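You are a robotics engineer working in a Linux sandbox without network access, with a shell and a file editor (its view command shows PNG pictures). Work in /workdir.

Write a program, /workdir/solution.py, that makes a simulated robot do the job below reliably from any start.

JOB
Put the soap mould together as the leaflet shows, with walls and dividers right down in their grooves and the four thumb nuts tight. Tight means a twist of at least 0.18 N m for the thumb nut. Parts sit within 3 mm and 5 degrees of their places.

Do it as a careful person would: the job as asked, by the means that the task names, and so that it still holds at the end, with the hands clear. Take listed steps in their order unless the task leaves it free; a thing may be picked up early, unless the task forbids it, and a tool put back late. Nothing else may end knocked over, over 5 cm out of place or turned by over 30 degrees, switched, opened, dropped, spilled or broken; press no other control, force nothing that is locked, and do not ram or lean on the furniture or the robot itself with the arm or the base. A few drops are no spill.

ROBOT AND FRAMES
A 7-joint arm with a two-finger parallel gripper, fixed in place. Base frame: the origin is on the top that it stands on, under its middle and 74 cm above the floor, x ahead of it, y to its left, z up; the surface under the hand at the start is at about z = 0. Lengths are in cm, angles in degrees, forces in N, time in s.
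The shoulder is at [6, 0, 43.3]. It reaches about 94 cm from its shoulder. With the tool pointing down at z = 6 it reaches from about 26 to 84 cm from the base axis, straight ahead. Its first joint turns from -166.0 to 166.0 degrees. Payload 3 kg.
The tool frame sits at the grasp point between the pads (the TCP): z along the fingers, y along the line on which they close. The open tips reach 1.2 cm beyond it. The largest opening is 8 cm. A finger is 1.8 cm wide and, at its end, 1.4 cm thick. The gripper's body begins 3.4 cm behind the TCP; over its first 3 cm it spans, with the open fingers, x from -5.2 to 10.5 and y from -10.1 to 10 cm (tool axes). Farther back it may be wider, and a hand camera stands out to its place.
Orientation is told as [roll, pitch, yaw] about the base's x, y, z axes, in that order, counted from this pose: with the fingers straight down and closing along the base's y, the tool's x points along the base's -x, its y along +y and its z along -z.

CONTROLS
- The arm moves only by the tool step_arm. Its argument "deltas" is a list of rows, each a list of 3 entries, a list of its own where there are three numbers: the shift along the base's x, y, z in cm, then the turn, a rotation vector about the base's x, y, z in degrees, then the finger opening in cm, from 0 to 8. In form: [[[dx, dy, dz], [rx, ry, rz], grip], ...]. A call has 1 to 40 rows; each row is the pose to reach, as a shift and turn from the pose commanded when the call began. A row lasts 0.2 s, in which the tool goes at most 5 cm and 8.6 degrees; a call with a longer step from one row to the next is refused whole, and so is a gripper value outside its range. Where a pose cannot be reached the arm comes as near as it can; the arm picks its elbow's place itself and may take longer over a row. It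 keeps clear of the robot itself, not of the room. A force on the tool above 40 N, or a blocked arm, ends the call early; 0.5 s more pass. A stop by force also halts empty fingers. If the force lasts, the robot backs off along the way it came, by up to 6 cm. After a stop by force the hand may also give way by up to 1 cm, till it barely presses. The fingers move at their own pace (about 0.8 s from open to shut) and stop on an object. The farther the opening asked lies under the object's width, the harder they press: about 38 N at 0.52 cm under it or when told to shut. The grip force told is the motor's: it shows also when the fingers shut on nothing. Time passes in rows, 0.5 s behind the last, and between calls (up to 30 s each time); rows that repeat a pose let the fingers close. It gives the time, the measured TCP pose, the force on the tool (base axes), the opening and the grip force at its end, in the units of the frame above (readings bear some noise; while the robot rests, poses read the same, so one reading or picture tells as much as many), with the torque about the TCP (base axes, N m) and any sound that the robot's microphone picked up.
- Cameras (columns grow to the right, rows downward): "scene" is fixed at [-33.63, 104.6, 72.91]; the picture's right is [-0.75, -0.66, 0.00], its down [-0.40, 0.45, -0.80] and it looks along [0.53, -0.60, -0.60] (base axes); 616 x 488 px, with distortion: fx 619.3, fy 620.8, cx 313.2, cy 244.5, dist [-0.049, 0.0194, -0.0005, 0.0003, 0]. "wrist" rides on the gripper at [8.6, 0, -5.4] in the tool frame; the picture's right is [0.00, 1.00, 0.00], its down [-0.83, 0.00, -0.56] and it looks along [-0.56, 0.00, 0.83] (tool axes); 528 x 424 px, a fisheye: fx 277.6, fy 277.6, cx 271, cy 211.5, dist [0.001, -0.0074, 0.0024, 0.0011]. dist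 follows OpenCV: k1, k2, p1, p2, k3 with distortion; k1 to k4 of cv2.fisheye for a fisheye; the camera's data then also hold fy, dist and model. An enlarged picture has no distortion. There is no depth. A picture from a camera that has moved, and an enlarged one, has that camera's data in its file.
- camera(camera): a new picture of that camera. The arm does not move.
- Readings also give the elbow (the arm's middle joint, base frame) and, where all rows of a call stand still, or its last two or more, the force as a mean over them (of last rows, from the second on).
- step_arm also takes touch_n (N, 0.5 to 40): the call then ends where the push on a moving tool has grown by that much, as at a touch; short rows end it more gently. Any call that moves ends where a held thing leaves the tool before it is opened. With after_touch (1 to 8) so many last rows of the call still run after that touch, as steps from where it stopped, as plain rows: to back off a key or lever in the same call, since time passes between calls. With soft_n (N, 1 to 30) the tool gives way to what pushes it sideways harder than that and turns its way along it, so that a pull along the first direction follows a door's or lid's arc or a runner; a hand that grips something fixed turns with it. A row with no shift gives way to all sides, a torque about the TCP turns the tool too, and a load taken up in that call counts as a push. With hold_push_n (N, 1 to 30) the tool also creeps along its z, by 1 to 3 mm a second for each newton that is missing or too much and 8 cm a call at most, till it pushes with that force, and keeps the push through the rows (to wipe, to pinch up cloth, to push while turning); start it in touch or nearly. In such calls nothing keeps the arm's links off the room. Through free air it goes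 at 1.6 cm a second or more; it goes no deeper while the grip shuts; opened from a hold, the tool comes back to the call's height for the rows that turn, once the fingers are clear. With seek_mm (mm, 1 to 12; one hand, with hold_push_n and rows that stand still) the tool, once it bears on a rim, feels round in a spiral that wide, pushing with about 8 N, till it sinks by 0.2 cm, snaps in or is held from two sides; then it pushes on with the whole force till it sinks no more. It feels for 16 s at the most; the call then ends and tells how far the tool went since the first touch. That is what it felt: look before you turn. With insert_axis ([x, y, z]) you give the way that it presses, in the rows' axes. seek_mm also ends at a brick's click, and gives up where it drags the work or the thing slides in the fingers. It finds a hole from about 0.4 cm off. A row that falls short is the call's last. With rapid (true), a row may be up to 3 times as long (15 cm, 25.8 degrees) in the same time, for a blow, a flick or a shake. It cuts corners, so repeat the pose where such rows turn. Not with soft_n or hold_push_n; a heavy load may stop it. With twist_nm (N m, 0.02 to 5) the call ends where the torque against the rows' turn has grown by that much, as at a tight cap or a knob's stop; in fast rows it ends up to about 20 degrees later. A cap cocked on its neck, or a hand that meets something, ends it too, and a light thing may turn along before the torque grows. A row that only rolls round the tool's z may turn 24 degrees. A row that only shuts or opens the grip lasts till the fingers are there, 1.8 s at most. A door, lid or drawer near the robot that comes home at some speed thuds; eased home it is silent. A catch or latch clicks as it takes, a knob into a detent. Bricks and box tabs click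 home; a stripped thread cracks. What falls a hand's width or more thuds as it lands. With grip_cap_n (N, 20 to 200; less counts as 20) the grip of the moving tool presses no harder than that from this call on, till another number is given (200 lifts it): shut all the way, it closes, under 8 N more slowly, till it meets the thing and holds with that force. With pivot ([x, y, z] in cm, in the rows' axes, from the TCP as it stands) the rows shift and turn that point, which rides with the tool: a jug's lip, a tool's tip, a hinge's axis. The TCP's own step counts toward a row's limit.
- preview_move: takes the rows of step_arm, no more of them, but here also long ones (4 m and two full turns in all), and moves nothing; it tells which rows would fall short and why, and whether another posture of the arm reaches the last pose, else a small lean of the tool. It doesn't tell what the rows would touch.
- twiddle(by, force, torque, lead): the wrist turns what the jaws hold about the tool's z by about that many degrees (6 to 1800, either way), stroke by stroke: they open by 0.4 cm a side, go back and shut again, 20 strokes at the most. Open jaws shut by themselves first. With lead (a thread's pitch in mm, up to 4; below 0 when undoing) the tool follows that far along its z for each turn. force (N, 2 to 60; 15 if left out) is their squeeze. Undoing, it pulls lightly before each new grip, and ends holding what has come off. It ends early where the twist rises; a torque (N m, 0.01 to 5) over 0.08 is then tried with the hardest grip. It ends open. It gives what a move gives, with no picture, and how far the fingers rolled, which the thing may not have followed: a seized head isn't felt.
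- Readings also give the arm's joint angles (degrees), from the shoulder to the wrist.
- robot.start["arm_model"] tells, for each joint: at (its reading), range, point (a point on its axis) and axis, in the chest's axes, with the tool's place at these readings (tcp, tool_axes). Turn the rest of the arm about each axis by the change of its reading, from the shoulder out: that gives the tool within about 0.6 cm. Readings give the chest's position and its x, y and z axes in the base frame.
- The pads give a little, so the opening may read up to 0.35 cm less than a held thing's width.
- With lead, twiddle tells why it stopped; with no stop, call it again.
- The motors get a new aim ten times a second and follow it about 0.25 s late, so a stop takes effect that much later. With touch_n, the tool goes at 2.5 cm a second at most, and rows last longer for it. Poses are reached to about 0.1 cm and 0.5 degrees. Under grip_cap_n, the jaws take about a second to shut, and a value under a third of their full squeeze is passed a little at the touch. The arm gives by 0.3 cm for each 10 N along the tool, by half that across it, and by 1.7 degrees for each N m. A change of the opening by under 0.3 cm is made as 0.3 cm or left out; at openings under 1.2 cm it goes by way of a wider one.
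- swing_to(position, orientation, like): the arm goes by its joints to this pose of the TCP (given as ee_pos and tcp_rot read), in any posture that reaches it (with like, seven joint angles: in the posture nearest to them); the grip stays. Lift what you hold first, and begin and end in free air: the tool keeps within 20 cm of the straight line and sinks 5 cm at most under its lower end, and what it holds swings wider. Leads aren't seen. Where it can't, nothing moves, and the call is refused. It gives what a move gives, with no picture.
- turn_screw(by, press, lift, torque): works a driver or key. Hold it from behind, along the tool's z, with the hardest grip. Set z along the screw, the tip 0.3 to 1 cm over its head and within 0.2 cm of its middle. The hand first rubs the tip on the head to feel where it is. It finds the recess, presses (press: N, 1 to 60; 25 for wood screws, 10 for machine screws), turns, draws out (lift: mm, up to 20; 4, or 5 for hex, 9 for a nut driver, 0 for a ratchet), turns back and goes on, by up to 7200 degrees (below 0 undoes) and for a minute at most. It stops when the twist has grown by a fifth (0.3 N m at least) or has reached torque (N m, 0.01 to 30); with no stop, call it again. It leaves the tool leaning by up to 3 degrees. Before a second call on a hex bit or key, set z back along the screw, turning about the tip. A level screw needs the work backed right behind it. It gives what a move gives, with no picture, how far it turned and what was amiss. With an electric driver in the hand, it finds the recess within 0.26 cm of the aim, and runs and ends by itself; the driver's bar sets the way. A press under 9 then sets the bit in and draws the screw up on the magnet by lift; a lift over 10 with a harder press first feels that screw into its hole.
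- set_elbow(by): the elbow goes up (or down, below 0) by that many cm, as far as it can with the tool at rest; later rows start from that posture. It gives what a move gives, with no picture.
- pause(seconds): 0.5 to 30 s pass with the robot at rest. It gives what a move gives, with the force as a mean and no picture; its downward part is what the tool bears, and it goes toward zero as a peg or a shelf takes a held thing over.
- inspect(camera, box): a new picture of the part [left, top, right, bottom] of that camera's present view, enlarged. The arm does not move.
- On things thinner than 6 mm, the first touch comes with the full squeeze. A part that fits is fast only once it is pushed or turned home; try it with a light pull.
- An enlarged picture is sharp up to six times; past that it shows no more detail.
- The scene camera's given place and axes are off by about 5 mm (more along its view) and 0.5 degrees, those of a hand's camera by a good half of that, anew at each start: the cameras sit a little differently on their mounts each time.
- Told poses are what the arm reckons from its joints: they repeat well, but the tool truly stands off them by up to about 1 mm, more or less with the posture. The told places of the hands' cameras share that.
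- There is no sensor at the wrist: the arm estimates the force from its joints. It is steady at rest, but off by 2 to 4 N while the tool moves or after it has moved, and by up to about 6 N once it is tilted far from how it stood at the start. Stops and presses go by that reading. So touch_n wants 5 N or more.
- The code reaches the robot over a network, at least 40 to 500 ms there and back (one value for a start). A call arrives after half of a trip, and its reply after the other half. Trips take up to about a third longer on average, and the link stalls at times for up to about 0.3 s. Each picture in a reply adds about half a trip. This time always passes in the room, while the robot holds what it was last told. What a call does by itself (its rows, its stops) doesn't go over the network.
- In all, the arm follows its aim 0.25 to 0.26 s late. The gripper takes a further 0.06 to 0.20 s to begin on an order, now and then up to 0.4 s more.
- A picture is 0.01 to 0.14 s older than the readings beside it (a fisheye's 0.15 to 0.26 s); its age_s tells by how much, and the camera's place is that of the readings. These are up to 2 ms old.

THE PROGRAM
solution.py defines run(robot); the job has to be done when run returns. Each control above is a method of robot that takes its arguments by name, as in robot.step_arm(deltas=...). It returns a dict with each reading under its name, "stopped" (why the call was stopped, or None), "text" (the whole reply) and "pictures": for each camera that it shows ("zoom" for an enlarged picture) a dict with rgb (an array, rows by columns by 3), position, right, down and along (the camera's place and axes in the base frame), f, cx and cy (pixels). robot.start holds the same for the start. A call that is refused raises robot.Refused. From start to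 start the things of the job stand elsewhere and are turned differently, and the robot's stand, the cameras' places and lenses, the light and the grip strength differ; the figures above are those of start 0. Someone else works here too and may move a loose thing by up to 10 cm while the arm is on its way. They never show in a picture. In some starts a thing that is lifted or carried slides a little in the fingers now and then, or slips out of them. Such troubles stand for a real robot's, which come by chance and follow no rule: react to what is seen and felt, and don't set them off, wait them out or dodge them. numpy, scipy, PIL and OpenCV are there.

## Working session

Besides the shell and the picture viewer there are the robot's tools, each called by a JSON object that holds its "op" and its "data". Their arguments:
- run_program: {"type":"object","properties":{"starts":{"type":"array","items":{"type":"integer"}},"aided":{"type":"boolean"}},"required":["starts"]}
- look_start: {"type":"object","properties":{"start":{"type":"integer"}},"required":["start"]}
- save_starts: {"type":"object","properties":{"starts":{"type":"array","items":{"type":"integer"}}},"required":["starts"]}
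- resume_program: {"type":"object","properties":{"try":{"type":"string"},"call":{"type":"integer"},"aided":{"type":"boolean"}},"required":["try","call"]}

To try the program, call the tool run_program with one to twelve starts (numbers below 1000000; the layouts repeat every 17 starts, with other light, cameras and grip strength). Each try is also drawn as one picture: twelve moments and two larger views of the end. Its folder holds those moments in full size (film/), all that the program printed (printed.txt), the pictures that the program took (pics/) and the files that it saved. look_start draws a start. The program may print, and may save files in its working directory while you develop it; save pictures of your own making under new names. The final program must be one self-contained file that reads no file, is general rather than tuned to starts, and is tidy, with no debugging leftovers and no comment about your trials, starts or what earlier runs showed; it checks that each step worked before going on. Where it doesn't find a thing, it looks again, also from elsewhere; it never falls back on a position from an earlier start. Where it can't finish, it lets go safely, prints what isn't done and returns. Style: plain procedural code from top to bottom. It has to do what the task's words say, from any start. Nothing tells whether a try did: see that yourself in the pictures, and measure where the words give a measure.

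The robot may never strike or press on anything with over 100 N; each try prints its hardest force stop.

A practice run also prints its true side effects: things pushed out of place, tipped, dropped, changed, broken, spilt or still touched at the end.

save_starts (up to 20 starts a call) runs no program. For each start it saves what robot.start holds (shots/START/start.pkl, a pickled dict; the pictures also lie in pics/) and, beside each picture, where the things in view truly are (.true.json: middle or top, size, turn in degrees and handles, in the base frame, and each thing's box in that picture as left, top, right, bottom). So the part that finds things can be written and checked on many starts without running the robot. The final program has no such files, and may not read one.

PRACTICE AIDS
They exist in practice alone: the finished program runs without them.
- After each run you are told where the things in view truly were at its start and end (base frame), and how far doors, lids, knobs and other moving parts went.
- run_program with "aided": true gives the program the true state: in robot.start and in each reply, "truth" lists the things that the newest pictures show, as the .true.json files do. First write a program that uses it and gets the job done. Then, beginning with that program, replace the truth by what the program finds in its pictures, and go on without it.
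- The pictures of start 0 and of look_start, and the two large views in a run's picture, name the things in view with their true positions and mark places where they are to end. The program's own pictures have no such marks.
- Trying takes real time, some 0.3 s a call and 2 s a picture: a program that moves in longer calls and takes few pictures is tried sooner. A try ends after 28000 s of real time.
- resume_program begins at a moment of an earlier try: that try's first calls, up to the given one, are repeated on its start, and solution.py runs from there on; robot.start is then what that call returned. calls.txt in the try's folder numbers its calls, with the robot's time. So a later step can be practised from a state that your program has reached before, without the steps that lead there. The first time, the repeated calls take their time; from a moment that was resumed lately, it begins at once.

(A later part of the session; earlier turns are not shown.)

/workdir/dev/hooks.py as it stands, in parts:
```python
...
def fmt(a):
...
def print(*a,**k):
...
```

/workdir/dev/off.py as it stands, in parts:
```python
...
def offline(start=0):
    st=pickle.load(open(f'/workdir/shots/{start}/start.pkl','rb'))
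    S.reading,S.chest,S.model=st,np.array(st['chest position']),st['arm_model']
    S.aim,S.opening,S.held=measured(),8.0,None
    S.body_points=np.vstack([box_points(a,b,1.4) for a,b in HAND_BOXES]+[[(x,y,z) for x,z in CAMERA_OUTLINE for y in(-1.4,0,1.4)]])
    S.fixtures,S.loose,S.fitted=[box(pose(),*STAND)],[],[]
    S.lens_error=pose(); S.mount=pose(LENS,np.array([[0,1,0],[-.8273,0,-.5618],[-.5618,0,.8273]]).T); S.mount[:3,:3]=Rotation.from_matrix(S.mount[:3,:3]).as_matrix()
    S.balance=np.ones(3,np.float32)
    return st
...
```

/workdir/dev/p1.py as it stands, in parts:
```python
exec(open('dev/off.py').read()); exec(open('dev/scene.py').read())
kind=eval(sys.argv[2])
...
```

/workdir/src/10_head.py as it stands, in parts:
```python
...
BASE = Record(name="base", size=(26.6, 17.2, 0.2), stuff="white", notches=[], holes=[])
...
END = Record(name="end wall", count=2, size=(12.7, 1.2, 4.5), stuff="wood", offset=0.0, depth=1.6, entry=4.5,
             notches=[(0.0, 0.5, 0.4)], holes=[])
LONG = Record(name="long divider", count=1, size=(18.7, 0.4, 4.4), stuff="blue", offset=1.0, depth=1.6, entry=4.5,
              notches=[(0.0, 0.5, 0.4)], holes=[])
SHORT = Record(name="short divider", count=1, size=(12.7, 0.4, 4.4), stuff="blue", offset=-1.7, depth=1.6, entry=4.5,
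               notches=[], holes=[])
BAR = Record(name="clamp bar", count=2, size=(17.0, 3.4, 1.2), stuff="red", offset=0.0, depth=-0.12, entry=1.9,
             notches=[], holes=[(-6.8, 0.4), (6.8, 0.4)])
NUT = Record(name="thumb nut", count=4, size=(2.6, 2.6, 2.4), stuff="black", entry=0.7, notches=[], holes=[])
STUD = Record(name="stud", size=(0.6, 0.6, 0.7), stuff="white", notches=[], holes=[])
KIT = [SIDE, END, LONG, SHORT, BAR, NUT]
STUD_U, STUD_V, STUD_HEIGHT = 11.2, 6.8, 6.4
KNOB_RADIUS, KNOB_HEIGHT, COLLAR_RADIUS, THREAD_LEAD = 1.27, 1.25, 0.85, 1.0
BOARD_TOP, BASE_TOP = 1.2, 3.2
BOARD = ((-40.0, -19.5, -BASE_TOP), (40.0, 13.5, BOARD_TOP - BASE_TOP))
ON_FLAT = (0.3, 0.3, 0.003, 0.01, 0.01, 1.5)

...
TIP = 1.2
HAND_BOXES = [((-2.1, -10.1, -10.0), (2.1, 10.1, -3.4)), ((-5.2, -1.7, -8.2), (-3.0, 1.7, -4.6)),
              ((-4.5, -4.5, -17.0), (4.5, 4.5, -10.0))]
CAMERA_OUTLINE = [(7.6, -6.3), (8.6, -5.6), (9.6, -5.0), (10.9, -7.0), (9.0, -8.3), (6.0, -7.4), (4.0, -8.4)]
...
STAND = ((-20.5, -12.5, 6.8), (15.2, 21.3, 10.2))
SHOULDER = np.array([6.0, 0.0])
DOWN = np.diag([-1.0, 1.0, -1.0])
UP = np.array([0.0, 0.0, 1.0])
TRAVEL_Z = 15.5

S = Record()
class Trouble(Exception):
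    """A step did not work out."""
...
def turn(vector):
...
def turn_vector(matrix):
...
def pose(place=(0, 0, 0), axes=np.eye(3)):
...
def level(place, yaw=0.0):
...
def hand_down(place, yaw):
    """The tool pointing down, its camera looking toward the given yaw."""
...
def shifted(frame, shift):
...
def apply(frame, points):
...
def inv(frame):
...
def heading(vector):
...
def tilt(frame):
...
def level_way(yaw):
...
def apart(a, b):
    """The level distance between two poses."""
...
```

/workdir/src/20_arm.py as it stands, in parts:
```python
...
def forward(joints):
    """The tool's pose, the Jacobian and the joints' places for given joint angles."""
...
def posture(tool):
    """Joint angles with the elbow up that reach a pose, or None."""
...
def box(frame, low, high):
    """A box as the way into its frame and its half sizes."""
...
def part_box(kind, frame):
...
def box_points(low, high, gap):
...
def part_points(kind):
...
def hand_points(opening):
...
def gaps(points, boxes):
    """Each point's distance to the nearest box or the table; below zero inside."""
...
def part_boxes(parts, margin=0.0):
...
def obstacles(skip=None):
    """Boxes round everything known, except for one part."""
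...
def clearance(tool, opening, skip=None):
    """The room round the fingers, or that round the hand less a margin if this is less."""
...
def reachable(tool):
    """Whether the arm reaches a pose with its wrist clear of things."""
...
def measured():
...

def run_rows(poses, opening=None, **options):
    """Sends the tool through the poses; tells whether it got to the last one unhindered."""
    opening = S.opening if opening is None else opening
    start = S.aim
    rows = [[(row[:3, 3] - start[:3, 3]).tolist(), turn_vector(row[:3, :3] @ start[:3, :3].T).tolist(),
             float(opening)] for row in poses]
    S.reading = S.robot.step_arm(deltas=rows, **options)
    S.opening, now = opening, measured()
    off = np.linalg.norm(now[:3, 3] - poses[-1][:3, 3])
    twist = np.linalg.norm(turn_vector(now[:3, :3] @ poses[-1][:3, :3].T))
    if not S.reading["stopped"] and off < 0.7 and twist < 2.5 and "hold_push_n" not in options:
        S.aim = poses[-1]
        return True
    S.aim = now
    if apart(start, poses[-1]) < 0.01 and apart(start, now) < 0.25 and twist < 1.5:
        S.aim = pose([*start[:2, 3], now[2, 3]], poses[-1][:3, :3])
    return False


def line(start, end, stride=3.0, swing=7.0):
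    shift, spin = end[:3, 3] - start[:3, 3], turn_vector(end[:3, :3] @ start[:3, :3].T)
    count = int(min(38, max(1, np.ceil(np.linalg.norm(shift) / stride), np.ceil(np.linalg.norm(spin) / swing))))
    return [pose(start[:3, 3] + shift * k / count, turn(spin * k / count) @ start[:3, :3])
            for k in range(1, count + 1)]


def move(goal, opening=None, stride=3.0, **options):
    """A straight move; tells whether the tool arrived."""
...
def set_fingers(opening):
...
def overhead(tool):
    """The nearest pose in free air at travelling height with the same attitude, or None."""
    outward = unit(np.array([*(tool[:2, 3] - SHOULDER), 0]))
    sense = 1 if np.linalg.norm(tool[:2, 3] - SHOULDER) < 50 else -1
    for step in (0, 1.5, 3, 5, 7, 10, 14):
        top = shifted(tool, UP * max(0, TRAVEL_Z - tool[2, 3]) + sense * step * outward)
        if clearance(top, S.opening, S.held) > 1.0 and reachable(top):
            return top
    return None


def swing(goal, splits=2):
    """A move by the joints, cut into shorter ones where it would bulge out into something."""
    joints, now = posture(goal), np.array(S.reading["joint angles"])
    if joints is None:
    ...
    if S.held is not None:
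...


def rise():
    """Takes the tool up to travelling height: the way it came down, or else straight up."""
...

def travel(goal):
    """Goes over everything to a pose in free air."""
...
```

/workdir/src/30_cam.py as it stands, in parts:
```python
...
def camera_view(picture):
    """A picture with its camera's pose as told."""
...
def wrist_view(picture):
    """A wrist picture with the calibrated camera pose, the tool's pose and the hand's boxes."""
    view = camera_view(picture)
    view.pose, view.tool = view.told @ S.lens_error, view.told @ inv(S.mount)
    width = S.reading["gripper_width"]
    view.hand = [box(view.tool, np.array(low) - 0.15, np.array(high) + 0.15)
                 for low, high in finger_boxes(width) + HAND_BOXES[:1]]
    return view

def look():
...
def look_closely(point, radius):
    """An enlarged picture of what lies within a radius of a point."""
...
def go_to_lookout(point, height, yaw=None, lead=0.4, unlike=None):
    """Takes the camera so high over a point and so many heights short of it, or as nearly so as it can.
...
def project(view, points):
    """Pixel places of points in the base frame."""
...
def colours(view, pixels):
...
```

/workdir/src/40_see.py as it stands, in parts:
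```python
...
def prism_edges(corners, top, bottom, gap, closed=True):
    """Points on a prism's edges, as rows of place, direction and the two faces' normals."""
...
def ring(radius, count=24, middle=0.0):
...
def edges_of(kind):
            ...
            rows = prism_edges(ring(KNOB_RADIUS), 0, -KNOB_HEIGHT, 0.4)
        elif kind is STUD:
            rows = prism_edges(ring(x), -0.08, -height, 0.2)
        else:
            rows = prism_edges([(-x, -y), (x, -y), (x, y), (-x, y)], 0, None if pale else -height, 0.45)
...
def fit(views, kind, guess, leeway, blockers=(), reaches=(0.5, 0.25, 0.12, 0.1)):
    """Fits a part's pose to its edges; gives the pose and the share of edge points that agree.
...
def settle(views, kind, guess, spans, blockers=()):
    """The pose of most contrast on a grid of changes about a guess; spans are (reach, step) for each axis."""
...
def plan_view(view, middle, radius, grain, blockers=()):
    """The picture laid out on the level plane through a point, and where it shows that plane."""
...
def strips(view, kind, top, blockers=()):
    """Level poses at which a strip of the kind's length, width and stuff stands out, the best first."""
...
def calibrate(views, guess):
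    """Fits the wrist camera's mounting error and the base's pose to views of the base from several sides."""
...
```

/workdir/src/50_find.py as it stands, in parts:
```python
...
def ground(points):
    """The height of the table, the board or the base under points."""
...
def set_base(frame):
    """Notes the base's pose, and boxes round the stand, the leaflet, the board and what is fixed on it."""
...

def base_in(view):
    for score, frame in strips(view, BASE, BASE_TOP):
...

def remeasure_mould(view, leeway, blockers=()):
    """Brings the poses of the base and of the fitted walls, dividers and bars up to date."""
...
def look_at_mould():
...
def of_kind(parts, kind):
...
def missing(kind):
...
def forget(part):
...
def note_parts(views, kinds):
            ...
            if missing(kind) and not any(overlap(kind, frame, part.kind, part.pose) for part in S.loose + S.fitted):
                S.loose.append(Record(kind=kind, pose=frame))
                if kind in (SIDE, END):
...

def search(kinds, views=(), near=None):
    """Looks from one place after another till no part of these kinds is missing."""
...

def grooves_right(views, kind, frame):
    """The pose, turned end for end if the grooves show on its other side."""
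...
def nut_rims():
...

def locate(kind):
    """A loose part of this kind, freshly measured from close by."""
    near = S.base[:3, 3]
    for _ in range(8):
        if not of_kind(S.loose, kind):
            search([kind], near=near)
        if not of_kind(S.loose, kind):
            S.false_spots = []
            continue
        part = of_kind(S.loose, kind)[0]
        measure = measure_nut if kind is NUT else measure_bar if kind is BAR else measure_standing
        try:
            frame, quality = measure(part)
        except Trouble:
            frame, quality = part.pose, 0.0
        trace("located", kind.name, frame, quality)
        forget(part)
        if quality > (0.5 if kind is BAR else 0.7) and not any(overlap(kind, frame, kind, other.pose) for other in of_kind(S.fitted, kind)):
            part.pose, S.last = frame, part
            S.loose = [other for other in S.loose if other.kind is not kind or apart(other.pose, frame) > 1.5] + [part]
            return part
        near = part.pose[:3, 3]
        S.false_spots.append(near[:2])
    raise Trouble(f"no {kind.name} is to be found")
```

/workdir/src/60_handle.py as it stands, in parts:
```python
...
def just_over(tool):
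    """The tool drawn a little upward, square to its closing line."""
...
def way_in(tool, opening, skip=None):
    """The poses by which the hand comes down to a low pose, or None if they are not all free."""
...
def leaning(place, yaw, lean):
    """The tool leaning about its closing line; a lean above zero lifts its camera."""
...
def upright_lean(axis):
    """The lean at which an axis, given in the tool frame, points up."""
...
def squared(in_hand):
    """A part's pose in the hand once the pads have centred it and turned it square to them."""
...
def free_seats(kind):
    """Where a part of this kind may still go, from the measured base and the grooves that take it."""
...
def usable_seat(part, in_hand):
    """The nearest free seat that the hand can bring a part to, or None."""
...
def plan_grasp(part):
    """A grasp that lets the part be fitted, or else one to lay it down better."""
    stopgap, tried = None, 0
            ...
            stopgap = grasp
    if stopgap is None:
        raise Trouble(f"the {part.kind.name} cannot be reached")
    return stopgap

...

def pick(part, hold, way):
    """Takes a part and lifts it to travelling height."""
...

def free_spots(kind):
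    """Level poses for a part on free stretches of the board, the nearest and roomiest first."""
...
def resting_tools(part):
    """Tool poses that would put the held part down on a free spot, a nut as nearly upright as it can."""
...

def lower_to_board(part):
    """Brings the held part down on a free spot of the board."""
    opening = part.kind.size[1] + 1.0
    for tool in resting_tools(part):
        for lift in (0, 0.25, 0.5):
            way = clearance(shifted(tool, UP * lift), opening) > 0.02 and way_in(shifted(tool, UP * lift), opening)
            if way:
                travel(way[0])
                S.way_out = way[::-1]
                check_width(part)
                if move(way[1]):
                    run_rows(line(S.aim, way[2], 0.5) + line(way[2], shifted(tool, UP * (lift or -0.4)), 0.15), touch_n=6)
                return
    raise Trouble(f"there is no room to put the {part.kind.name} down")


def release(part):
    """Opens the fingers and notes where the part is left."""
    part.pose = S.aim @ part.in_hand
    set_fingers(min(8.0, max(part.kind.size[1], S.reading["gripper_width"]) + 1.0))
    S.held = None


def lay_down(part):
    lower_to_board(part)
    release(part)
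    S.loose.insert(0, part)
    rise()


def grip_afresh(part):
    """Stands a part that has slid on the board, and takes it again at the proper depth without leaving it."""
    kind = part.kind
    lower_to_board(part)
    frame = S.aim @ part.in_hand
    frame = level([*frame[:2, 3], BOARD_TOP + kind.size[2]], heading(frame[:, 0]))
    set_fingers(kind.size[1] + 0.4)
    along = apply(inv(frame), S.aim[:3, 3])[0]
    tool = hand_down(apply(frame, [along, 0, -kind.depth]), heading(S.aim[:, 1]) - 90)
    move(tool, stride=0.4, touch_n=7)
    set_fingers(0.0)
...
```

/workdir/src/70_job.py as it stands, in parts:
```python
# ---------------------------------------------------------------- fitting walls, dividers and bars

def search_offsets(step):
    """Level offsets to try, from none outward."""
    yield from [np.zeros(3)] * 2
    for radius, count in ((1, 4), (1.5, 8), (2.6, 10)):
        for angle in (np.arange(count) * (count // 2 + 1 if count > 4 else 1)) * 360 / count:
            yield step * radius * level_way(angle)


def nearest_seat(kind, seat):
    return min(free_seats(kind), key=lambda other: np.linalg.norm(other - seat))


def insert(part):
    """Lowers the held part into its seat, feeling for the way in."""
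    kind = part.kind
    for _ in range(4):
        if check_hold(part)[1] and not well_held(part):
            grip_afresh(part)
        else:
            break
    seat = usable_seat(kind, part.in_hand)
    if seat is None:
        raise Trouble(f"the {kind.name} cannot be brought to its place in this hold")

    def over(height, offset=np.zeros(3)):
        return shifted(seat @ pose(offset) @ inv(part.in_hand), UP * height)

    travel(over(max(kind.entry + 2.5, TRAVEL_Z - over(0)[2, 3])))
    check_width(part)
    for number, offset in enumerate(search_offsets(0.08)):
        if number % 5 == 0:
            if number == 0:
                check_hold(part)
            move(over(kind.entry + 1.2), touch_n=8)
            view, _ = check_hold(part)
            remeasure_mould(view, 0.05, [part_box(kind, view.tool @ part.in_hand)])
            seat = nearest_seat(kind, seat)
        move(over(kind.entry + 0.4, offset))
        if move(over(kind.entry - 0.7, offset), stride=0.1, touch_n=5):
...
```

View /tmp/a.png

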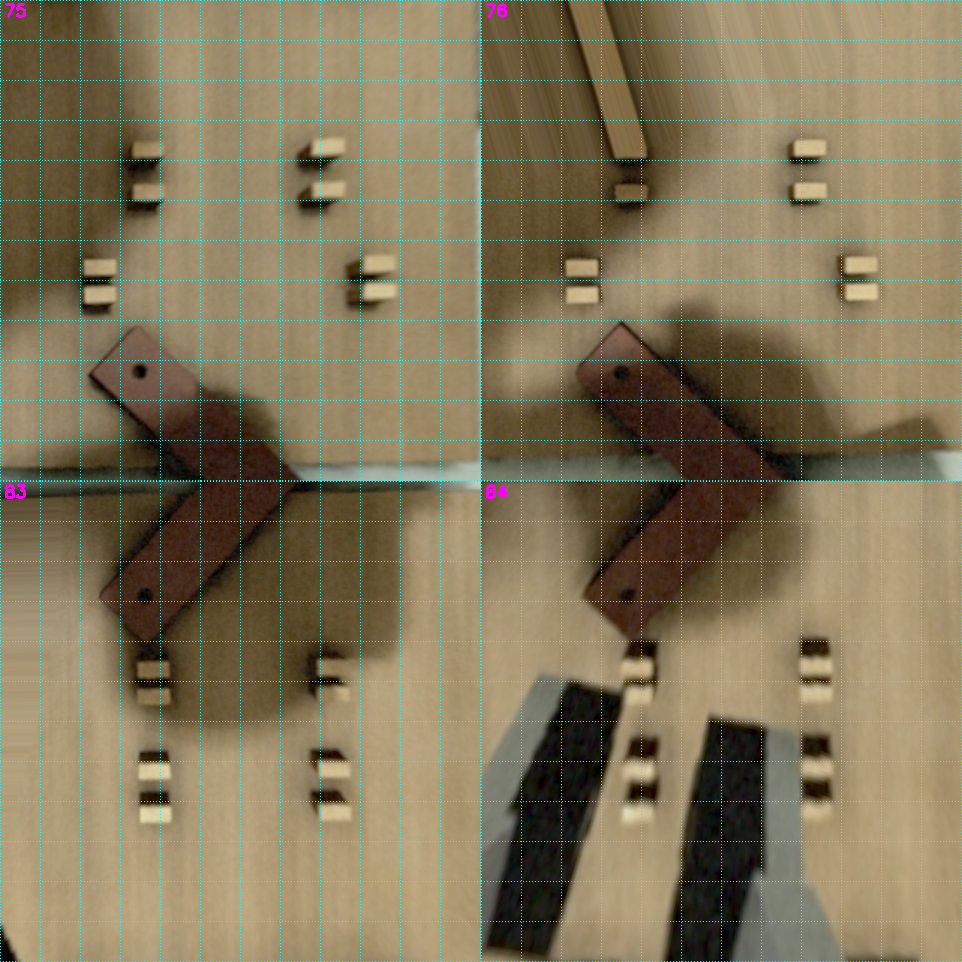

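```bash
cd /workdir && python3 - <<'E'
def sub(p,a,b,new):
    s=open(p).read(); i=s.index(a); j=s.index(b,i+1) if b else len(s); open(p,'w').write(s[:i]+new+s[j:])
def rep(p,a,b):
    s=open(p).read(); assert a in s,(p,a); open(p,'w').write(s.replace(a,b))

p='src/10_head.py'
rep(p,'''STUD = Record(name="stud", size=(0.6, 0.6, 0.7), stuff="white", notches=[], holes=[])\n''','')
rep(p,"STUD_U, STUD_V, STUD_HEIGHT = 11.2, 6.8, 6.4","STUD_U, STUD_V, STUD_HEIGHT, STUD_RADIUS = 11.2, 6.8, 6.4, 0.3")
rep(p,"ON_FLAT =","RACK_PLACES = {END.name: 4.5, LONG.name: 7.0, SHORT.name: 4.5}\nON_FLAT =")
rep('src/40_see.py','''        elif kind is STUD:
            rows = prism_edges(ring(x), -0.08, -height, 0.2)
''','')

p='src/20_arm.py'
sub(p,"def run_rows","def line",'''def check_load():
    """Keeps track of the part in the hand, and makes sure that the fingers still have it."""
    part = S.held
    if part is not None:
        part.pose = S.aim @ part.in_hand
        if "left the tool" in str(S.reading["stopped"]) or S.reading["gripper_width"] < 0.4 * part.kind.size[1]:
            S.held, S.dropped, S.way_out = None, part, []
            raise Trouble(f"the {part.kind.name} has slipped out of the fingers")


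def run_rows(poses, opening=None, **options):
    """Sends the tool through the poses; tells whether it got to the last one unhindered."""
    opening = S.opening if opening is None else opening
    start = S.aim
    rows = [[(row[:3, 3] - start[:3, 3]).tolist(), turn_vector(row[:3, :3] @ start[:3, :3].T).tolist(),
             float(opening)] for row in poses]
    try:
        S.reading = S.robot.step_arm(deltas=rows, **options)
    except S.robot.Refused as refusal:
        raise Trouble(f"a move was refused ({refusal})")
    S.opening, now = opening, measured()
    off = np.linalg.norm(now[:3, 3] - poses[-1][:3, 3])
    twist = np.linalg.norm(turn_vector(now[:3, :3] @ poses[-1][:3, :3].T))
    arrived = not S.reading["stopped"] and off < 0.7 and twist < 2.5 and "hold_push_n" not in options
    S.aim = poses[-1] if arrived else now
    check_load()
    return arrived


''')
sub(p,"def swing","def rise",'''def swung(goal, joints):
    """One move by the joints; tells whether the robot took it."""
    angles = Rotation.from_matrix(goal[:3, :3] @ DOWN).as_euler("xyz", degrees=True)
    try:
        S.reading = S.robot.swing_to(position=goal[:3, 3].tolist(), orientation=angles.tolist(),
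                                     like=joints.tolist())
    except S.robot.Refused:
        trace("refused", S.aim, goal, joints.round(), S.reading["joint angles"])
        return False
    arrived = not S.reading["stopped"] and np.linalg.norm(measured()[:3, 3] - goal[:3, 3]) < 1.0
    S.aim = goal if arrived else measured()
    check_load()
    if not arrived:
        raise Trouble(f"a move was stopped ({S.reading['stopped']})")
    return True


def swing(goal, splits=3):
    """A move by the joints, cut into shorter ones where it is refused or would bulge out into something."""
    joints, now = posture(goal), np.array(S.reading["joint angles"])
    if joints is None:
        raise Trouble("a place is out of reach")
    points = hand_points(S.opening)
    if S.held is not None:
        points = np.vstack([points, apply(S.held.in_hand, part_points(S.held.kind))])
    boxes = obstacles()
    way = [forward(now + (joints - now) * share)[0] for share in np.linspace(0, 1, 13)]
    room = [gaps(apply(tool, points), boxes).min() for tool in way]
    if min(room) > min(room[0], room[-1], 3.0) - (0.6 if splits else 1.5) and swung(goal, joints):
        return
    halfway = (S.aim[:3, 3] + goal[:3, 3]) / 2
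    for place in (halfway + 2 * UP, way[6][:3, 3] + 4 * UP, way[6][:3, 3] + 10 * UP) if splits else ():
        middle = overhead(pose(place, way[6][:3, :3]))
        if middle is not None:
            swing(middle, splits - 1)
            swing(goal, splits - 1)
            return
    raise Trouble("the arm finds no free way")


''')
rep(p,"clearance(top, S.opening, S.held)","clearance(top, S.opening)")

p='src/30_cam.py'
rep(p,'''    view = camera_view(picture)
    view.pose, view.tool = view.told @ S.lens_error, view.told @ inv(S.mount)
''','''    view = camera_view(picture)
    S.mounts.append(inv(measured()) @ view.told)
    mount = np.median(S.mounts, axis=0)
    mount = pose(mount[:3, 3], Rotation.from_matrix(mount[:3, :3]).as_matrix())
    view.pose, view.tool = view.told @ S.lens_error, view.told @ inv(mount)
''')

p='src/50_find.py'
sub(p,"def base_in","def remeasure_mould",'''def bases_in(view):
    """Poses at which a view shows something like the base, each with its quality, the best first."""
    found = []
    for score, frame in strips(view, BASE, BASE_TOP):
        _, quality = fit([view], BASE, frame, (1, 1, 0.5, 0.3, 0.3, 3), reaches=(1.2, 0.6, 0.3))
        if frame[:2, 1] @ (frame[:2, 3] - SHOULDER) < 0:
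            frame = frame @ level((0, 0, 0), 180)
        found.append((score * quality, frame))
    return sorted(found, key=lambda item: -item[0])


def spot_base():
    """Looks round till something like the base proves to be it from above; gives its rough pose and the views."""
    move(shifted(S.aim, UP * max(0.0, LOOKOUT_Z - S.aim[2, 3])))
    bearing = heading(S.aim[:2, 3] - SHOULDER)
    for spin in (0, -40, 40, -80, 80, -120, 120):
        if spin and abs(bearing + spin) < 150:
            swing(hand_down([*(SHOULDER + 44 * level_way(bearing + spin)[:2]), LOOKOUT_Z], bearing + spin))
        views = [look()]
        guesses = bases_in(views[0]) + bases_in(camera_view(S.robot.camera(camera="scene")["pictures"]["scene"]))
        for quality, guess in sorted(guesses, key=lambda item: -item[0])[:3]:
            if quality > 0.35 and 25 < np.linalg.norm(guess[:2, 3] - SHOULDER) < 70:
                go_to_lookout(guess[:3, 3], LOOKOUT_Z, heading(guess[:, 1]), 0.4)
                views.append(look())
                for better, frame in bases_in(views[-1])[:1]:
                    trace("base", quality, guess, better, frame)
                    if better > 0.7:
                        return frame, views
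    raise Trouble("the mould's base is nowhere to be seen")


def survey():
    """Finds the base, tells its front from its back, calibrates the wrist camera on it and notes the parts."""
    frame, views = spot_base()
    go_to_lookout(frame[:3, 3], LOOKOUT_Z + 3, heading(frame[:, 0]) + 180, 0.15)
    views.append(look())
    rims = apply(frame, [[(u, v, BOARD[1][2]) for u in range(-12, 13)] for v in (-16.5, 16.5)])
    colour = np.median(colours(views[-1], project(views[-1], rims)), axis=1)
    paleness = colour[:, 2] / (colour[:, 0] + 1)
    if paleness[0] > paleness[1] + 0.15:
        frame = frame @ level((0, 0, 0), 180)
    set_base(frame)
    for spin in (270, 180):
        go_to_lookout(frame[:3, 3], 26.0, heading(frame[:, 0]) + spin, 0.33)
        views.append(look())
    for point in apply(frame, SEARCH_PLACES[:4]):
        go_to_lookout(point, 26.0)
        views.append(look())
    frame = settle(views, BASE, frame, [(2.0, 0.4), (1.2, 0.4), (0, 1), (0, 1), (0, 1), (4, 2)])
    frame, quality = calibrate(views, frame)
    trace("calibrated", frame, quality, S.lens_error, np.median(S.mounts, axis=0)[:3, 3])
    if quality < 0.8:
        raise Trouble("the mould's base cannot be measured")
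    set_base(frame)
    note_parts(views[-7:], KIT)
    search(KIT, SEARCH_PLACES[4:])
    note_racks()


''')
sub(p,"def search","def grooves_right",'''def search(kinds, places):
    """Looks at one place after another, given from the base, till no part of these kinds is missing."""
    for point in apply(S.base, places):
        if not any(missing(kind) for kind in kinds):
            return
        try:
            go_to_lookout(point, 26.0)
        except Trouble:
            continue
        note_parts([look()], kinds)


def note_racks():
    """The thin parts stand between pairs of low blocks on the board."""
    for part, sign in itertools.product(S.loose, (-1, 1)):
        if part.kind.name in RACK_PLACES:
            half = np.array([0.95, part.kind.size[1] / 2 + 0.95, 1.4])
            S.racks.append(box(part.pose @ pose([sign * RACK_PLACES[part.kind.name], 0, -part.kind.size[2]]), -half, half))
    set_base(S.base)


''')
sub(p,"def locate",None,'''def locate(kind):
    """A loose part of this kind, freshly measured from close by."""
    near = np.zeros(3)
    for _ in range(8):
        if not of_kind(S.loose, kind):
            search([kind], [near] + sorted(SEARCH_PLACES, key=lambda place: np.linalg.norm(place - near)))
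        if not of_kind(S.loose, kind):
            S.false_spots = []
            continue
        part = of_kind(S.loose, kind)[0]
        measure = measure_nut if kind is NUT else measure_bar if kind is BAR else measure_standing
        try:
            frame, quality = measure(part)
        except Trouble:
            frame, quality = part.pose, 0.0
        trace("located", kind.name, frame, quality)
        forget(part)
        if quality > (0.5 if kind is BAR else 0.7):
            part.pose = frame
            S.loose = [other for other in S.loose if other.kind is not kind or apart(other.pose, frame) > 1.5] + [part]
            return part
        near = apply(inv(S.base), part.pose[:3, 3]) * [1, 1, 0]
        S.false_spots.append(part.pose[:2, 3])
    raise Trouble(f"no {kind.name} is to be found")


''')
rep(p,"S.loose.append(Record(kind=kind, pose=frame))","S.loose.append(Record(kind=kind, pose=frame, put_off=False))")
rep('src/10_head.py',"TRAVEL_Z = 15.5\n","""TRAVEL_Z, LOOKOUT_Z = 15.5, 34.0
SEARCH_PLACES = np.array([(u, v, -BASE_TOP) for u, v in (
    (35, -1), (10, -19), (-8, -19), (-35, -1), (-46, -6), (-22, -22), (0, -30), (22, -22), (46, -6), (24, 6), (0, 0), (-24, 6))])
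""")

p='src/60_handle.py'
rep(p,'''    if stopgap is None:
        raise Trouble(f"the {part.kind.name} cannot be reached")
    return stopgap''','''    return stopgap''')
rep(p,'"""A grasp that lets the part be fitted, or else one to lay it down better."""','"""A grasp that lets the part be fitted, or else one to lay it down better, or None."""')
sub(p,"def pick","def free_spots",'''def go_down(way, opening):
    """Sets the fingers and follows a way in as far as its last stretch."""
    rise()
    if S.held is None:
        set_fingers(opening)
    travel(way[0])
    S.way_out = way[::-1]
    if not move(way[1]):
        raise Trouble("the way down is blocked")


def pick(part, grasp):
    """Takes a part and lifts it to travelling height."""
    kind = part.kind
    go_down(grasp.way, grasp.opening)
    confirm_place(part)
    tool = part.pose @ grasp.hold
    run_rows(line(S.aim, just_over(tool), 0.5) + line(just_over(tool), tool, 0.3), touch_n=7)
    if np.linalg.norm(S.aim[:3, 3] - tool[:3, 3]) > 0.3:
        raise Trouble(f"the fingers met something on the way to the {kind.name}")
    grip(part, part.pose)
    rise()


def grip(part, frame):
    """Shuts the fingers on a part that lies at this pose, and notes how it sits in them."""
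    kind, opening = part.kind, S.opening
    width = set_fingers(0.0) + 0.1 * (kind is NUT)
    if not max(0.12, kind.size[1] - 0.4) < width < kind.size[1] + 0.4:
        set_fingers(opening)
        raise Trouble(f"the fingers did not get the {kind.name}")
    view = look()
    if kind is NUT:
        part.in_hand = squared(inv(view.tool) @ frame @ pose([0, 0, -KNOB_HEIGHT / 2])) @ pose([0, 0, KNOB_HEIGHT / 2])
    else:
        part.in_hand = squared(inv(view.tool) @ frame)
        frame, quality = fit([view], kind, view.tool @ part.in_hand, (0.04, 0.05, 0.02, 0.01, 0.1, 0.05), reaches=(0.15, 0.1))
        trace("gripped", inv(part.in_hand) @ inv(view.tool) @ frame, quality, width)
        if quality > 0.5:
            part.in_hand = inv(view.tool) @ frame
    part.lean, S.held = upright_lean(part.in_hand[:3, 2]), part
    forget(part)


def confirm_place(part):
    """A last look from just above a part, which someone may have moved."""
    view = look()
    frame, quality = fit([view], part.kind, part.pose, (0.1, 0.1, 0.03, 0.3, 0.3, 0.5), reaches=(0.25, 0.12))
    trace("confirm", inv(part.pose) @ frame, quality)
    if quality < (0.15 if part.kind is NUT else 0.3):
        raise Trouble(f"the {part.kind.name} is not where it was")
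    if quality > 0.6:
        part.pose = frame


def check_hold(part, allowed=3.5):
    """Looks at the part in the hand; notes if it has slid, or turned by more than is allowed, and tells so."""
    view, kind, results = look(), part.kind, []
    for drop, pitch in itertools.product((0, 0.7, 1.4, 2.1) if kind is not BAR else (0, 0.5), (0, -5, 5, -12, 12)):
        guess = view.tool @ pose([0, 0, drop], turn([0, pitch, 0])) @ part.in_hand
        frame, quality = fit([view], kind, guess, (0.15, 0.02, 0.5, 0.01, 3, 0.05), reaches=(0.3, 0.12, 0.06))
        results.append((quality + 0.08 * (not results), inv(view.tool) @ frame))
    quality, in_hand = max(results, key=lambda result: result[0])
    change = inv(part.in_hand) @ in_hand
    slid = quality > 0.5 and (abs(change[2, 3]) > 0.25 or tilt(change) > allowed)
    trace("held", change, quality, slid)
    if slid:
        part.in_hand = in_hand
    return view, slid


''')
sub(p,"def lower_to_board",None,'''def lower_to_board(part):
    """Brings the held part down on a free spot of the board."""
    opening = part.kind.size[1] + 1.0
    for tool in resting_tools(part):
        for lift in (0, 0.25, 0.5):
            way = clearance(shifted(tool, UP * lift), opening) > 0.02 and way_in(shifted(tool, UP * lift), opening)
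            if way:
                go_down(way, opening)
                run_rows(line(S.aim, way[2], 0.5) + line(way[2], shifted(tool, UP * (lift or -0.4)), 0.15), touch_n=6)
                return
    raise Trouble(f"there is no room to put the {part.kind.name} down")


def release(part, gap=1.0):
    S.held = None
    set_fingers(min(8.0, max(part.kind.size[1], S.reading["gripper_width"]) + gap))


def lay_down(part):
    lower_to_board(part)
    trace("laid", part.pose)
    release(part)
    S.loose.insert(0, part)
    rise()


def grip_afresh(part):
    """Stands a part that has slid on the board, and takes it again at the proper depth without leaving it."""
    kind = part.kind
    lower_to_board(part)
    part.pose = level([*part.pose[:2, 3], BOARD_TOP + kind.size[2]], heading(part.pose[:, 0]))
    release(part, 0.4)
    S.loose.insert(0, part)
    along = apply(inv(part.pose), S.aim[:3, 3])[0]
    move(hand_down(apply(part.pose, [along, 0, -kind.depth]), heading(S.aim[:, 1]) - 90), stride=0.4, touch_n=7)
    S.way_out, view = [], look()
    guess = settle([view], kind, part.pose, [(0.8, 0.1), (0.2, 0.1)] + [(0, 1)] * 4)
    grip(part, fit([view], kind, guess, (0.3, 0.15, 0.02, 1, 0.1, 1), reaches=(0.3, 0.1))[0])
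    rise()


def drag(part):
    """Draws a part that cannot be gripped toward the board's front, with the shut fingertips on its top."""
    kind, goal = part.kind, apply(S.base, [0, BOARD[0][1], 0])[:2]
    points, boxes = apply(part.pose, part_points(kind)) + 0.3 * UP, obstacles(part)
    room, shifts = min(0.2, gaps(points, boxes).min() - 0.05), []
    for yaw in range(0, 360, 15):
        free = itertools.takewhile(lambda far: gaps(points + far * level_way(yaw), boxes).min() > room, range(1, 8))
        shifts += [far * level_way(yaw) for far in free][1:][-1:]
    tops = apply(part.pose, [(x, 0, 0) for x in (0, -3, 3, -6, 6)])
    if kind is NUT:
        tops = [[*apply(part.pose, [0, 0, -KNOB_HEIGHT / 2])[:2], apply(part.pose, nut_rims()[0])[:, 2].max()]]
    shifts.sort(key=lambda shift: np.linalg.norm(part.pose[:2, 3] + shift[:2] - goal))
    for shift, lean, top, yaw in itertools.product(shifts[:4], (0, 20, 38), tops, range(0, 360, 20)):
        tool = leaning(top, yaw, lean) @ pose([0.8 * (lean > 0), 0, -TIP])
        if all(reachable(end) and clearance(end, 0.0, part) > 0.3 for end in (tool, shifted(tool, shift))):
            way = way_in(tool, 0.0, part)
            if way is not None:
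                trace("drag", tool, shift)
                go_down(way, 0.0)
                if not move(shifted(tool, -0.5 * UP), stride=0.15, touch_n=5):
                    move(shifted(S.aim, shift - 0.1 * UP), stride=0.4)
                    part.pose, S.way_out = shifted(part.pose, shift), []
                rise()
                return
    raise Trouble(f"the {kind.name} cannot be reached")


''')

open('src/70_job.py','w').write('''# ---------------------------------------------------------------- fitting walls, dividers and bars

def search_offsets(step):
    """Level offsets to try, from none outward."""
    yield from [np.zeros(3)] * 2
    for radius, count in ((1, 4), (1.5, 8), (2.6, 10)):
        for angle in (np.arange(count) * (count // 2 + 1 if count > 4 else 1)) * 360 / count:
            yield step * radius * level_way(angle)


def well_held(part):
    """Whether a part hangs straight enough and deep enough in the fingers to be fitted as it is."""
    tips = apply(inv(part.in_hand), [0, 0, TIP])
    return tips[2] < -min(1.3, 0.5 * part.kind.size[2]) and abs(upright_lean(part.in_hand[:3, 2]) - part.lean) < 6


def over(part, seat, height):
    """The tool's pose that holds a part so high over a seat."""
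    return shifted(seat @ inv(part.in_hand), UP * height)


def hover(part):
    """Brings the held part over a free seat, gripping it afresh if it has slid, and measures that seat."""
    kind = part.kind
    for _ in range(5):
        if well_held(part):
            seat = usable_seat(part, part.in_hand)
            top = None if seat is None else overhead(over(part, seat, kind.entry + 2.5))
            if top is None:
                raise Trouble(f"the {kind.name} cannot be brought to its place in this hold")
            if apart(S.aim, top) > 2:
                travel(top)
            move(over(part, seat, kind.entry + 2.0), touch_n=8)
            view, _ = check_hold(part)
            if well_held(part):
                remeasure_mould(view, 0.05, [part_box(kind, view.tool @ part.in_hand)])
                return min(free_seats(kind), key=lambda other: np.linalg.norm(other - seat))
        grip_afresh(part)
    raise Trouble(f"the {kind.name} keeps sliding in the fingers")


def insert(part):
    """Lowers the held part into its seat, feeling for the way in."""
    kind = part.kind
    check_hold(part)
    for number, offset in enumerate(search_offsets(0.08)):
        if number in (0, 1, 6, 14) or not well_held(part):
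            seat = hover(part)
        aim = seat @ pose(offset)
        move(over(part, aim, kind.entry + 0.4), stride=1.0)
        entered = move(over(part, aim, kind.entry - 0.7), stride=0.1, touch_n=5)
        if not check_hold(part, 2.5)[1] and entered:
            low = over(part, aim, 0.4)
            run_rows(line(S.aim, low, 0.4) + line(low, over(part, aim, -0.4), 0.1), touch_n=9)
            if abs(S.aim[2, 3] - over(part, aim, 0)[2, 3]) > 0.17:
                check_hold(part, 2.5)
        short = apply(S.aim @ part.in_hand, [(x * kind.size[0], 0, 0) for x in (-0.5, 0.5)])[:, 2] - seat[2, 3]
        trace("tap", number, short)
        if abs(short.mean()) < 0.22 and short.max() < 0.4:
            return
        move(shifted(S.aim, UP * (kind.entry + 0.5 - short.min())), stride=1.0)
    raise Trouble(f"the {kind.name} does not go in")


def seated(kind, view):
    """The pose of a part that the view shows right down in a free seat, or None."""
    blockers = part_boxes(S.fitted)
    for seat in free_seats(kind):
        frame, quality = fit([view], kind, seat, (0.1, 0.1, 0.2, 0.01, 0.7, 0.4), blockers, (0.25, 0.12, 0.1))
        change = inv(seat) @ frame
        if quality > 0.3: trace("seated?", change, quality)
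        if quality > 0.6 and np.linalg.norm(change[:3, 3]) < 0.3 and tilt(change) < 1.5:
            return fit([view], kind, seat, (0.1, 0.1, 0.003, 0.01, 0.01, 0.4), blockers, (0.2, 0.1))[0]
    return None


def note_seated(part):
    """Looks whether a part that was let go is in its seat; if it is not, it counts as loose again."""
    frame = seated(part.kind, look_at_mould())
    if frame is None:
        S.loose.insert(0, part)
    else:
        S.fitted.append(Record(kind=part.kind, pose=frame))


# ---------------------------------------------------------------- the thumb nuts

def turning_yaw(seat):
    """A yaw of the tool over a seat from which it can turn clockwise by more than half a turn."""
    return heading(seat[:2, 3] - SHOULDER) + 160


def stud_in(view, tip):
    """The middle of the bright stud tip in its dark hole near a point, or None."""
    grain = 0.015
    flat, _, points = plan_view(view, tip, 1.3, grain)
    shade = np.log(flat[..., 2] + 10)
    bright = np.clip((shade - np.median(shade) - 0.2) / 0.6, 0, 1).astype(np.float32)
    radius = grain * np.hypot(*np.mgrid[-30:31, -30:31])
    disc, rim = radius < STUD_RADIUS, (radius > STUD_RADIUS + 0.03) & (radius < STUD_RADIUS + 0.14)
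    match = cv2.filter2D(bright, -1, (disc / disc.sum() - rim / rim.sum()).astype(np.float32))[30:-30, 30:-30]
    trace("stud", points[30:-30, 30:-30][match > match.max() - 0.03].mean(0) - tip, match.max())
    return points[30:-30, 30:-30][match > match.max() - 0.03].mean(0) if match.max() > 0.5 else None


def stud_under(seat):
    """The seat of a nut, set right by a close look at its stud from above; None if no bare stud shows."""
    tip = seat[:3, 3] + UP * (NUT.entry - NUT.size[2])
    go_to_lookout(tip, 12.0, turning_yaw(seat) - 115, 0.03)
    found = stud_in(look_closely(tip, 1.5), tip)
    return None if found is None else shifted(seat, found - tip)


def start_nut(nut, seat):
    """Sets the held nut on its stud and turns it till a light pull finds the thread holding."""
    def above(height, offset, spin=0):
        return hand_down(seat[:3, 3] + offset + UP * height, turning_yaw(seat) - spin) @ pose(-nut.in_hand[:3, 3])

    for offset in itertools.islice(search_offsets(0.12), 1, 8):
        top = overhead(above(NUT.entry + 1.2, offset))
        if top is None:
            raise Trouble("the thumb nut cannot be brought to its stud")
        travel(top)
        move(above(NUT.entry + 1.2, offset), stride=1.0)
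        move(above(0, offset), stride=0.1, touch_n=5)
        height = S.aim[2, 3] - above(0, offset)[2, 3]
        trace("nut touch", height)
        if height > NUT.entry + 0.5:
            raise Trouble("the thumb nut has slid in the fingers")
        if height > 0.25:
            run_rows([above(height, offset, spin) for spin in range(10, 231, 10)], hold_push_n=5)
            before = S.aim[2, 3]
            move(shifted(S.aim, UP * 0.6), stride=0.1, touch_n=7)
            trace("nut start", before - above(0, offset)[2, 3], S.aim[2, 3] - before)
            if S.aim[2, 3] - before < 0.35:
                return
    raise Trouble("the thumb nut does not take the thread")


def twist_nut(seat, height, most):
    """Takes hold of a nut so high over its seat and turns it till it is tight; gives the angle, or None."""
    set_fingers(NUT.size[1] + 1.2)
    if not move(hand_down(seat[:3, 3] + UP * (height - 0.5), heading(S.aim[:, 1]) - 90), stride=0.5, touch_n=8):
        raise Trouble("the fingers met something on the way to a thumb nut")
    rolled = 0.0
    for torque in [TWIST] * int(np.ceil(most / 900)) + [LEAST_TWIST]:
        angle = min(most, 900) if torque == TWIST else 180
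        S.reading = S.robot.twiddle(by=angle, lead=THREAD_LEAD, torque=torque)
        S.aim, S.opening = measured(), S.reading["gripper_width"]
        rolled += S.reading["fingers rolled"]
        trace("twiddle", S.reading["fingers rolled"], S.reading["ee_pos"], S.reading["stopped"])
        if "rose to the torque" in str(S.reading["stopped"]):
            return rolled
    return None


def screw_on(nut, seat):
    """Starts the held nut on its stud and runs it down."""
    start_nut(nut, seat)
    release(nut, 1.2)
    S.fitted.append(Record(kind=NUT, pose=seat))
    if twist_nut(seat, NUT.entry - 0.12, 2700) is None and stud_under(seat) is not None:
        S.fitted.pop()
        S.loose.insert(0, nut)


def nut_is_tight(nut):
    """Tightens a fitted nut once more, and tells whether it is right down and has its twist."""
    for most in (120, 2700):
        go_down(way_in(hand_down(nut.pose[:3, 3], turning_yaw(nut.pose) - 60), 3.8, nut), 3.8)
        S.way_out = []
        if twist_nut(nut.pose, 0.1, most) is not None:
            return True
    return False


# ---------------------------------------------------------------- the job

def prepare(robot):
    S.robot, S.reading = robot, robot.start
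    S.model, S.chest = robot.start["arm_model"], np.array(robot.start["chest position"])
    S.aim, S.opening, S.way_out, S.held, S.dropped = measured(), 8.0, [], None, None
    S.body_points = np.vstack([box_points(low, high, 1.4) for low, high in HAND_BOXES] +
                              [[(x, y, z) for x, z in CAMERA_OUTLINE for y in (-1.4, 0, 1.4)]])
    S.fixtures, S.racks, S.loose, S.fitted, S.false_spots = [box(pose(), *STAND)], [], [], [], []
    S.mounts, S.lens_error = [], pose()


def advance(kind):
    """Takes one part of this kind to its seat, or at least to a handier place."""
    part = locate(kind)
    grasp = plan_grasp(part)
    trace("plan", grasp and (fmt(grasp.hold), grasp.ready))
    if grasp is None:
        if part.put_off or missing(kind) + len(of_kind(S.loose, kind)) == 1:
            drag(part)
        part.put_off = True
    elif not grasp.ready:
        pick(part, grasp)
        lay_down(part)
    elif kind is NUT:
        seat = free_seats(NUT)[0]
        found = stud_under(seat)
        pick(part, grasp)
        screw_on(part, seat if found is None else found)
    else:
        pick(part, grasp)
        insert(part)
        release(part)
        note_seated(part)


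def recover():
    """After a mishap: puts down what is still held, and sees whether a lost part fell into its seat."""
    if S.held is not None:
        lay_down(S.held)
    part, S.dropped = S.dropped, None
    if part is not None and part.kind is not NUT and ground(part.pose[:3, 3]) == BASE_TOP:
        note_seated(part)
    elif part is not None:
        S.loose.insert(0, part)
    rise()


def fit_all(kind):
    for _ in range(5 * kind.count + 5):
        try:
            recover()
            if len(of_kind(S.fitted, kind)) == kind.count:
                return
            advance(kind)
        except Trouble as trouble:
            print(f"Trying again: {trouble}.")
    raise Trouble(f"not every {kind.name} is in its place")


def run(robot):
    prepare(robot)
    try:
        survey()
        for part in S.loose:
            trace("stock", part.kind.name, part.pose)
        for kind in KIT:
            fit_all(kind)
        if not all([nut_is_tight(nut) for nut in of_kind(S.fitted, NUT)]):
            raise Trouble("a thumb nut is not tight")
        print("The mould is put together.")
    except Trouble as trouble:
        print(f"Not finished: {trouble}.")
    try:
        recover()
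    except Trouble as trouble:
        print(f"The hand is not clear: {trouble}.")


''')
rep('src/10_head.py',"BOARD_TOP, BASE_TOP =","TWIST, LEAST_TWIST = 0.25, 0.21\nBOARD_TOP, BASE_TOP =")
rep('dev/off.py',"S.lens_error=pose();","S.lens_error=pose(); S.mounts=[]; S.dropped=None; S.racks=[];")
E
cat >> dev/off.py <<'E'
def trace(*a): pass
E
(python3 dev/p1.py "[15,5,4,10,16,2,13]" BAR > /tmp/a.txt &  python3 dev/p1.py "range(0,17)" NUT > /tmp/b.txt; wait); cat /tmp/a.txt /tmp/b.txt | sed 's/  */ /g'
```

```text
15 [28.9 78.8 2.4] tilt0 [0. 0. 0.4] [ 0. 38. -28.] False J [62. 88. 20. 43. 26. 33. 96.] 7s
5 [36.5 77.5 2.4] tilt0 [0. 0. 0.4] [ 0. 38. -152.] False J [ 79. 91. -19. 40. -23. 28. -106.] 4s
4 [32.9 75.4 2.4] tilt0 [-0. 0. 0.4] [ 0. -25. 160.] False J [ 62. 89. 11. 36. 17. 49. -84.] 4s
4 [34.4 -5.7 1.8] tilt24 [ 0. -0. 0.4] [-10. 0. 0.] False J [-42. 43. 18. 159. -0. -14. -28.] 15s
10 [34. 75.3 2.4] tilt0 [-0. 0. 0.4] [ -0. -25. 28.] False J [ 78. 86. -12. 43. -16. 43. 77.] 7s
16 [27.6 79.5 2.4] tilt0 [0. 0. 0.4] [ -0. 38. -152.] False J [ 86. 90. -19. 40. -26. 34. -97.] 4s
2 [29. 76.2 2.4] tilt0 [ 0. -0. 0.4] [ -0. -25. 12.] False J [ 82. 87. -12. 40. -17. 48. 86.] 3s
13 [37. 77.1 2.2] tilt13 [ 6.7 -0. 0.2] [-0. 38. -0.] False J [ 85. 86. -17. 43. -25. 49. -103.] 1s
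1 [ 9.9 22.3 2.4] tilt0 [0. 0. 0.] yaw 90 lean 40 need 40 J [ 86. 39. -3. 149. -5. 32. -2.] 1s
2 [11.1 27.4 2.4] tilt0 [0. 0. 0.] yaw -90 lean -8 need -8 J [ 83. 39. -2. 159. -0. -11. -189.] 2s
3 [19. 43.7 3.6] tilt0 [-0.2 0.2 0. ] yaw -225 lean 24 need 24 J [ 95. 44. -15. 127. -20. 26. -34.] 2sTraceback (most recent call last):
  File "/workdir/dev/p1.py", line 8, in <module>
    g=plan_grasp(b); h=g.hold; T=b.pose@h
                       ^^^^^^
AttributeError: 'NoneType' object has no attribute 'hold'
```

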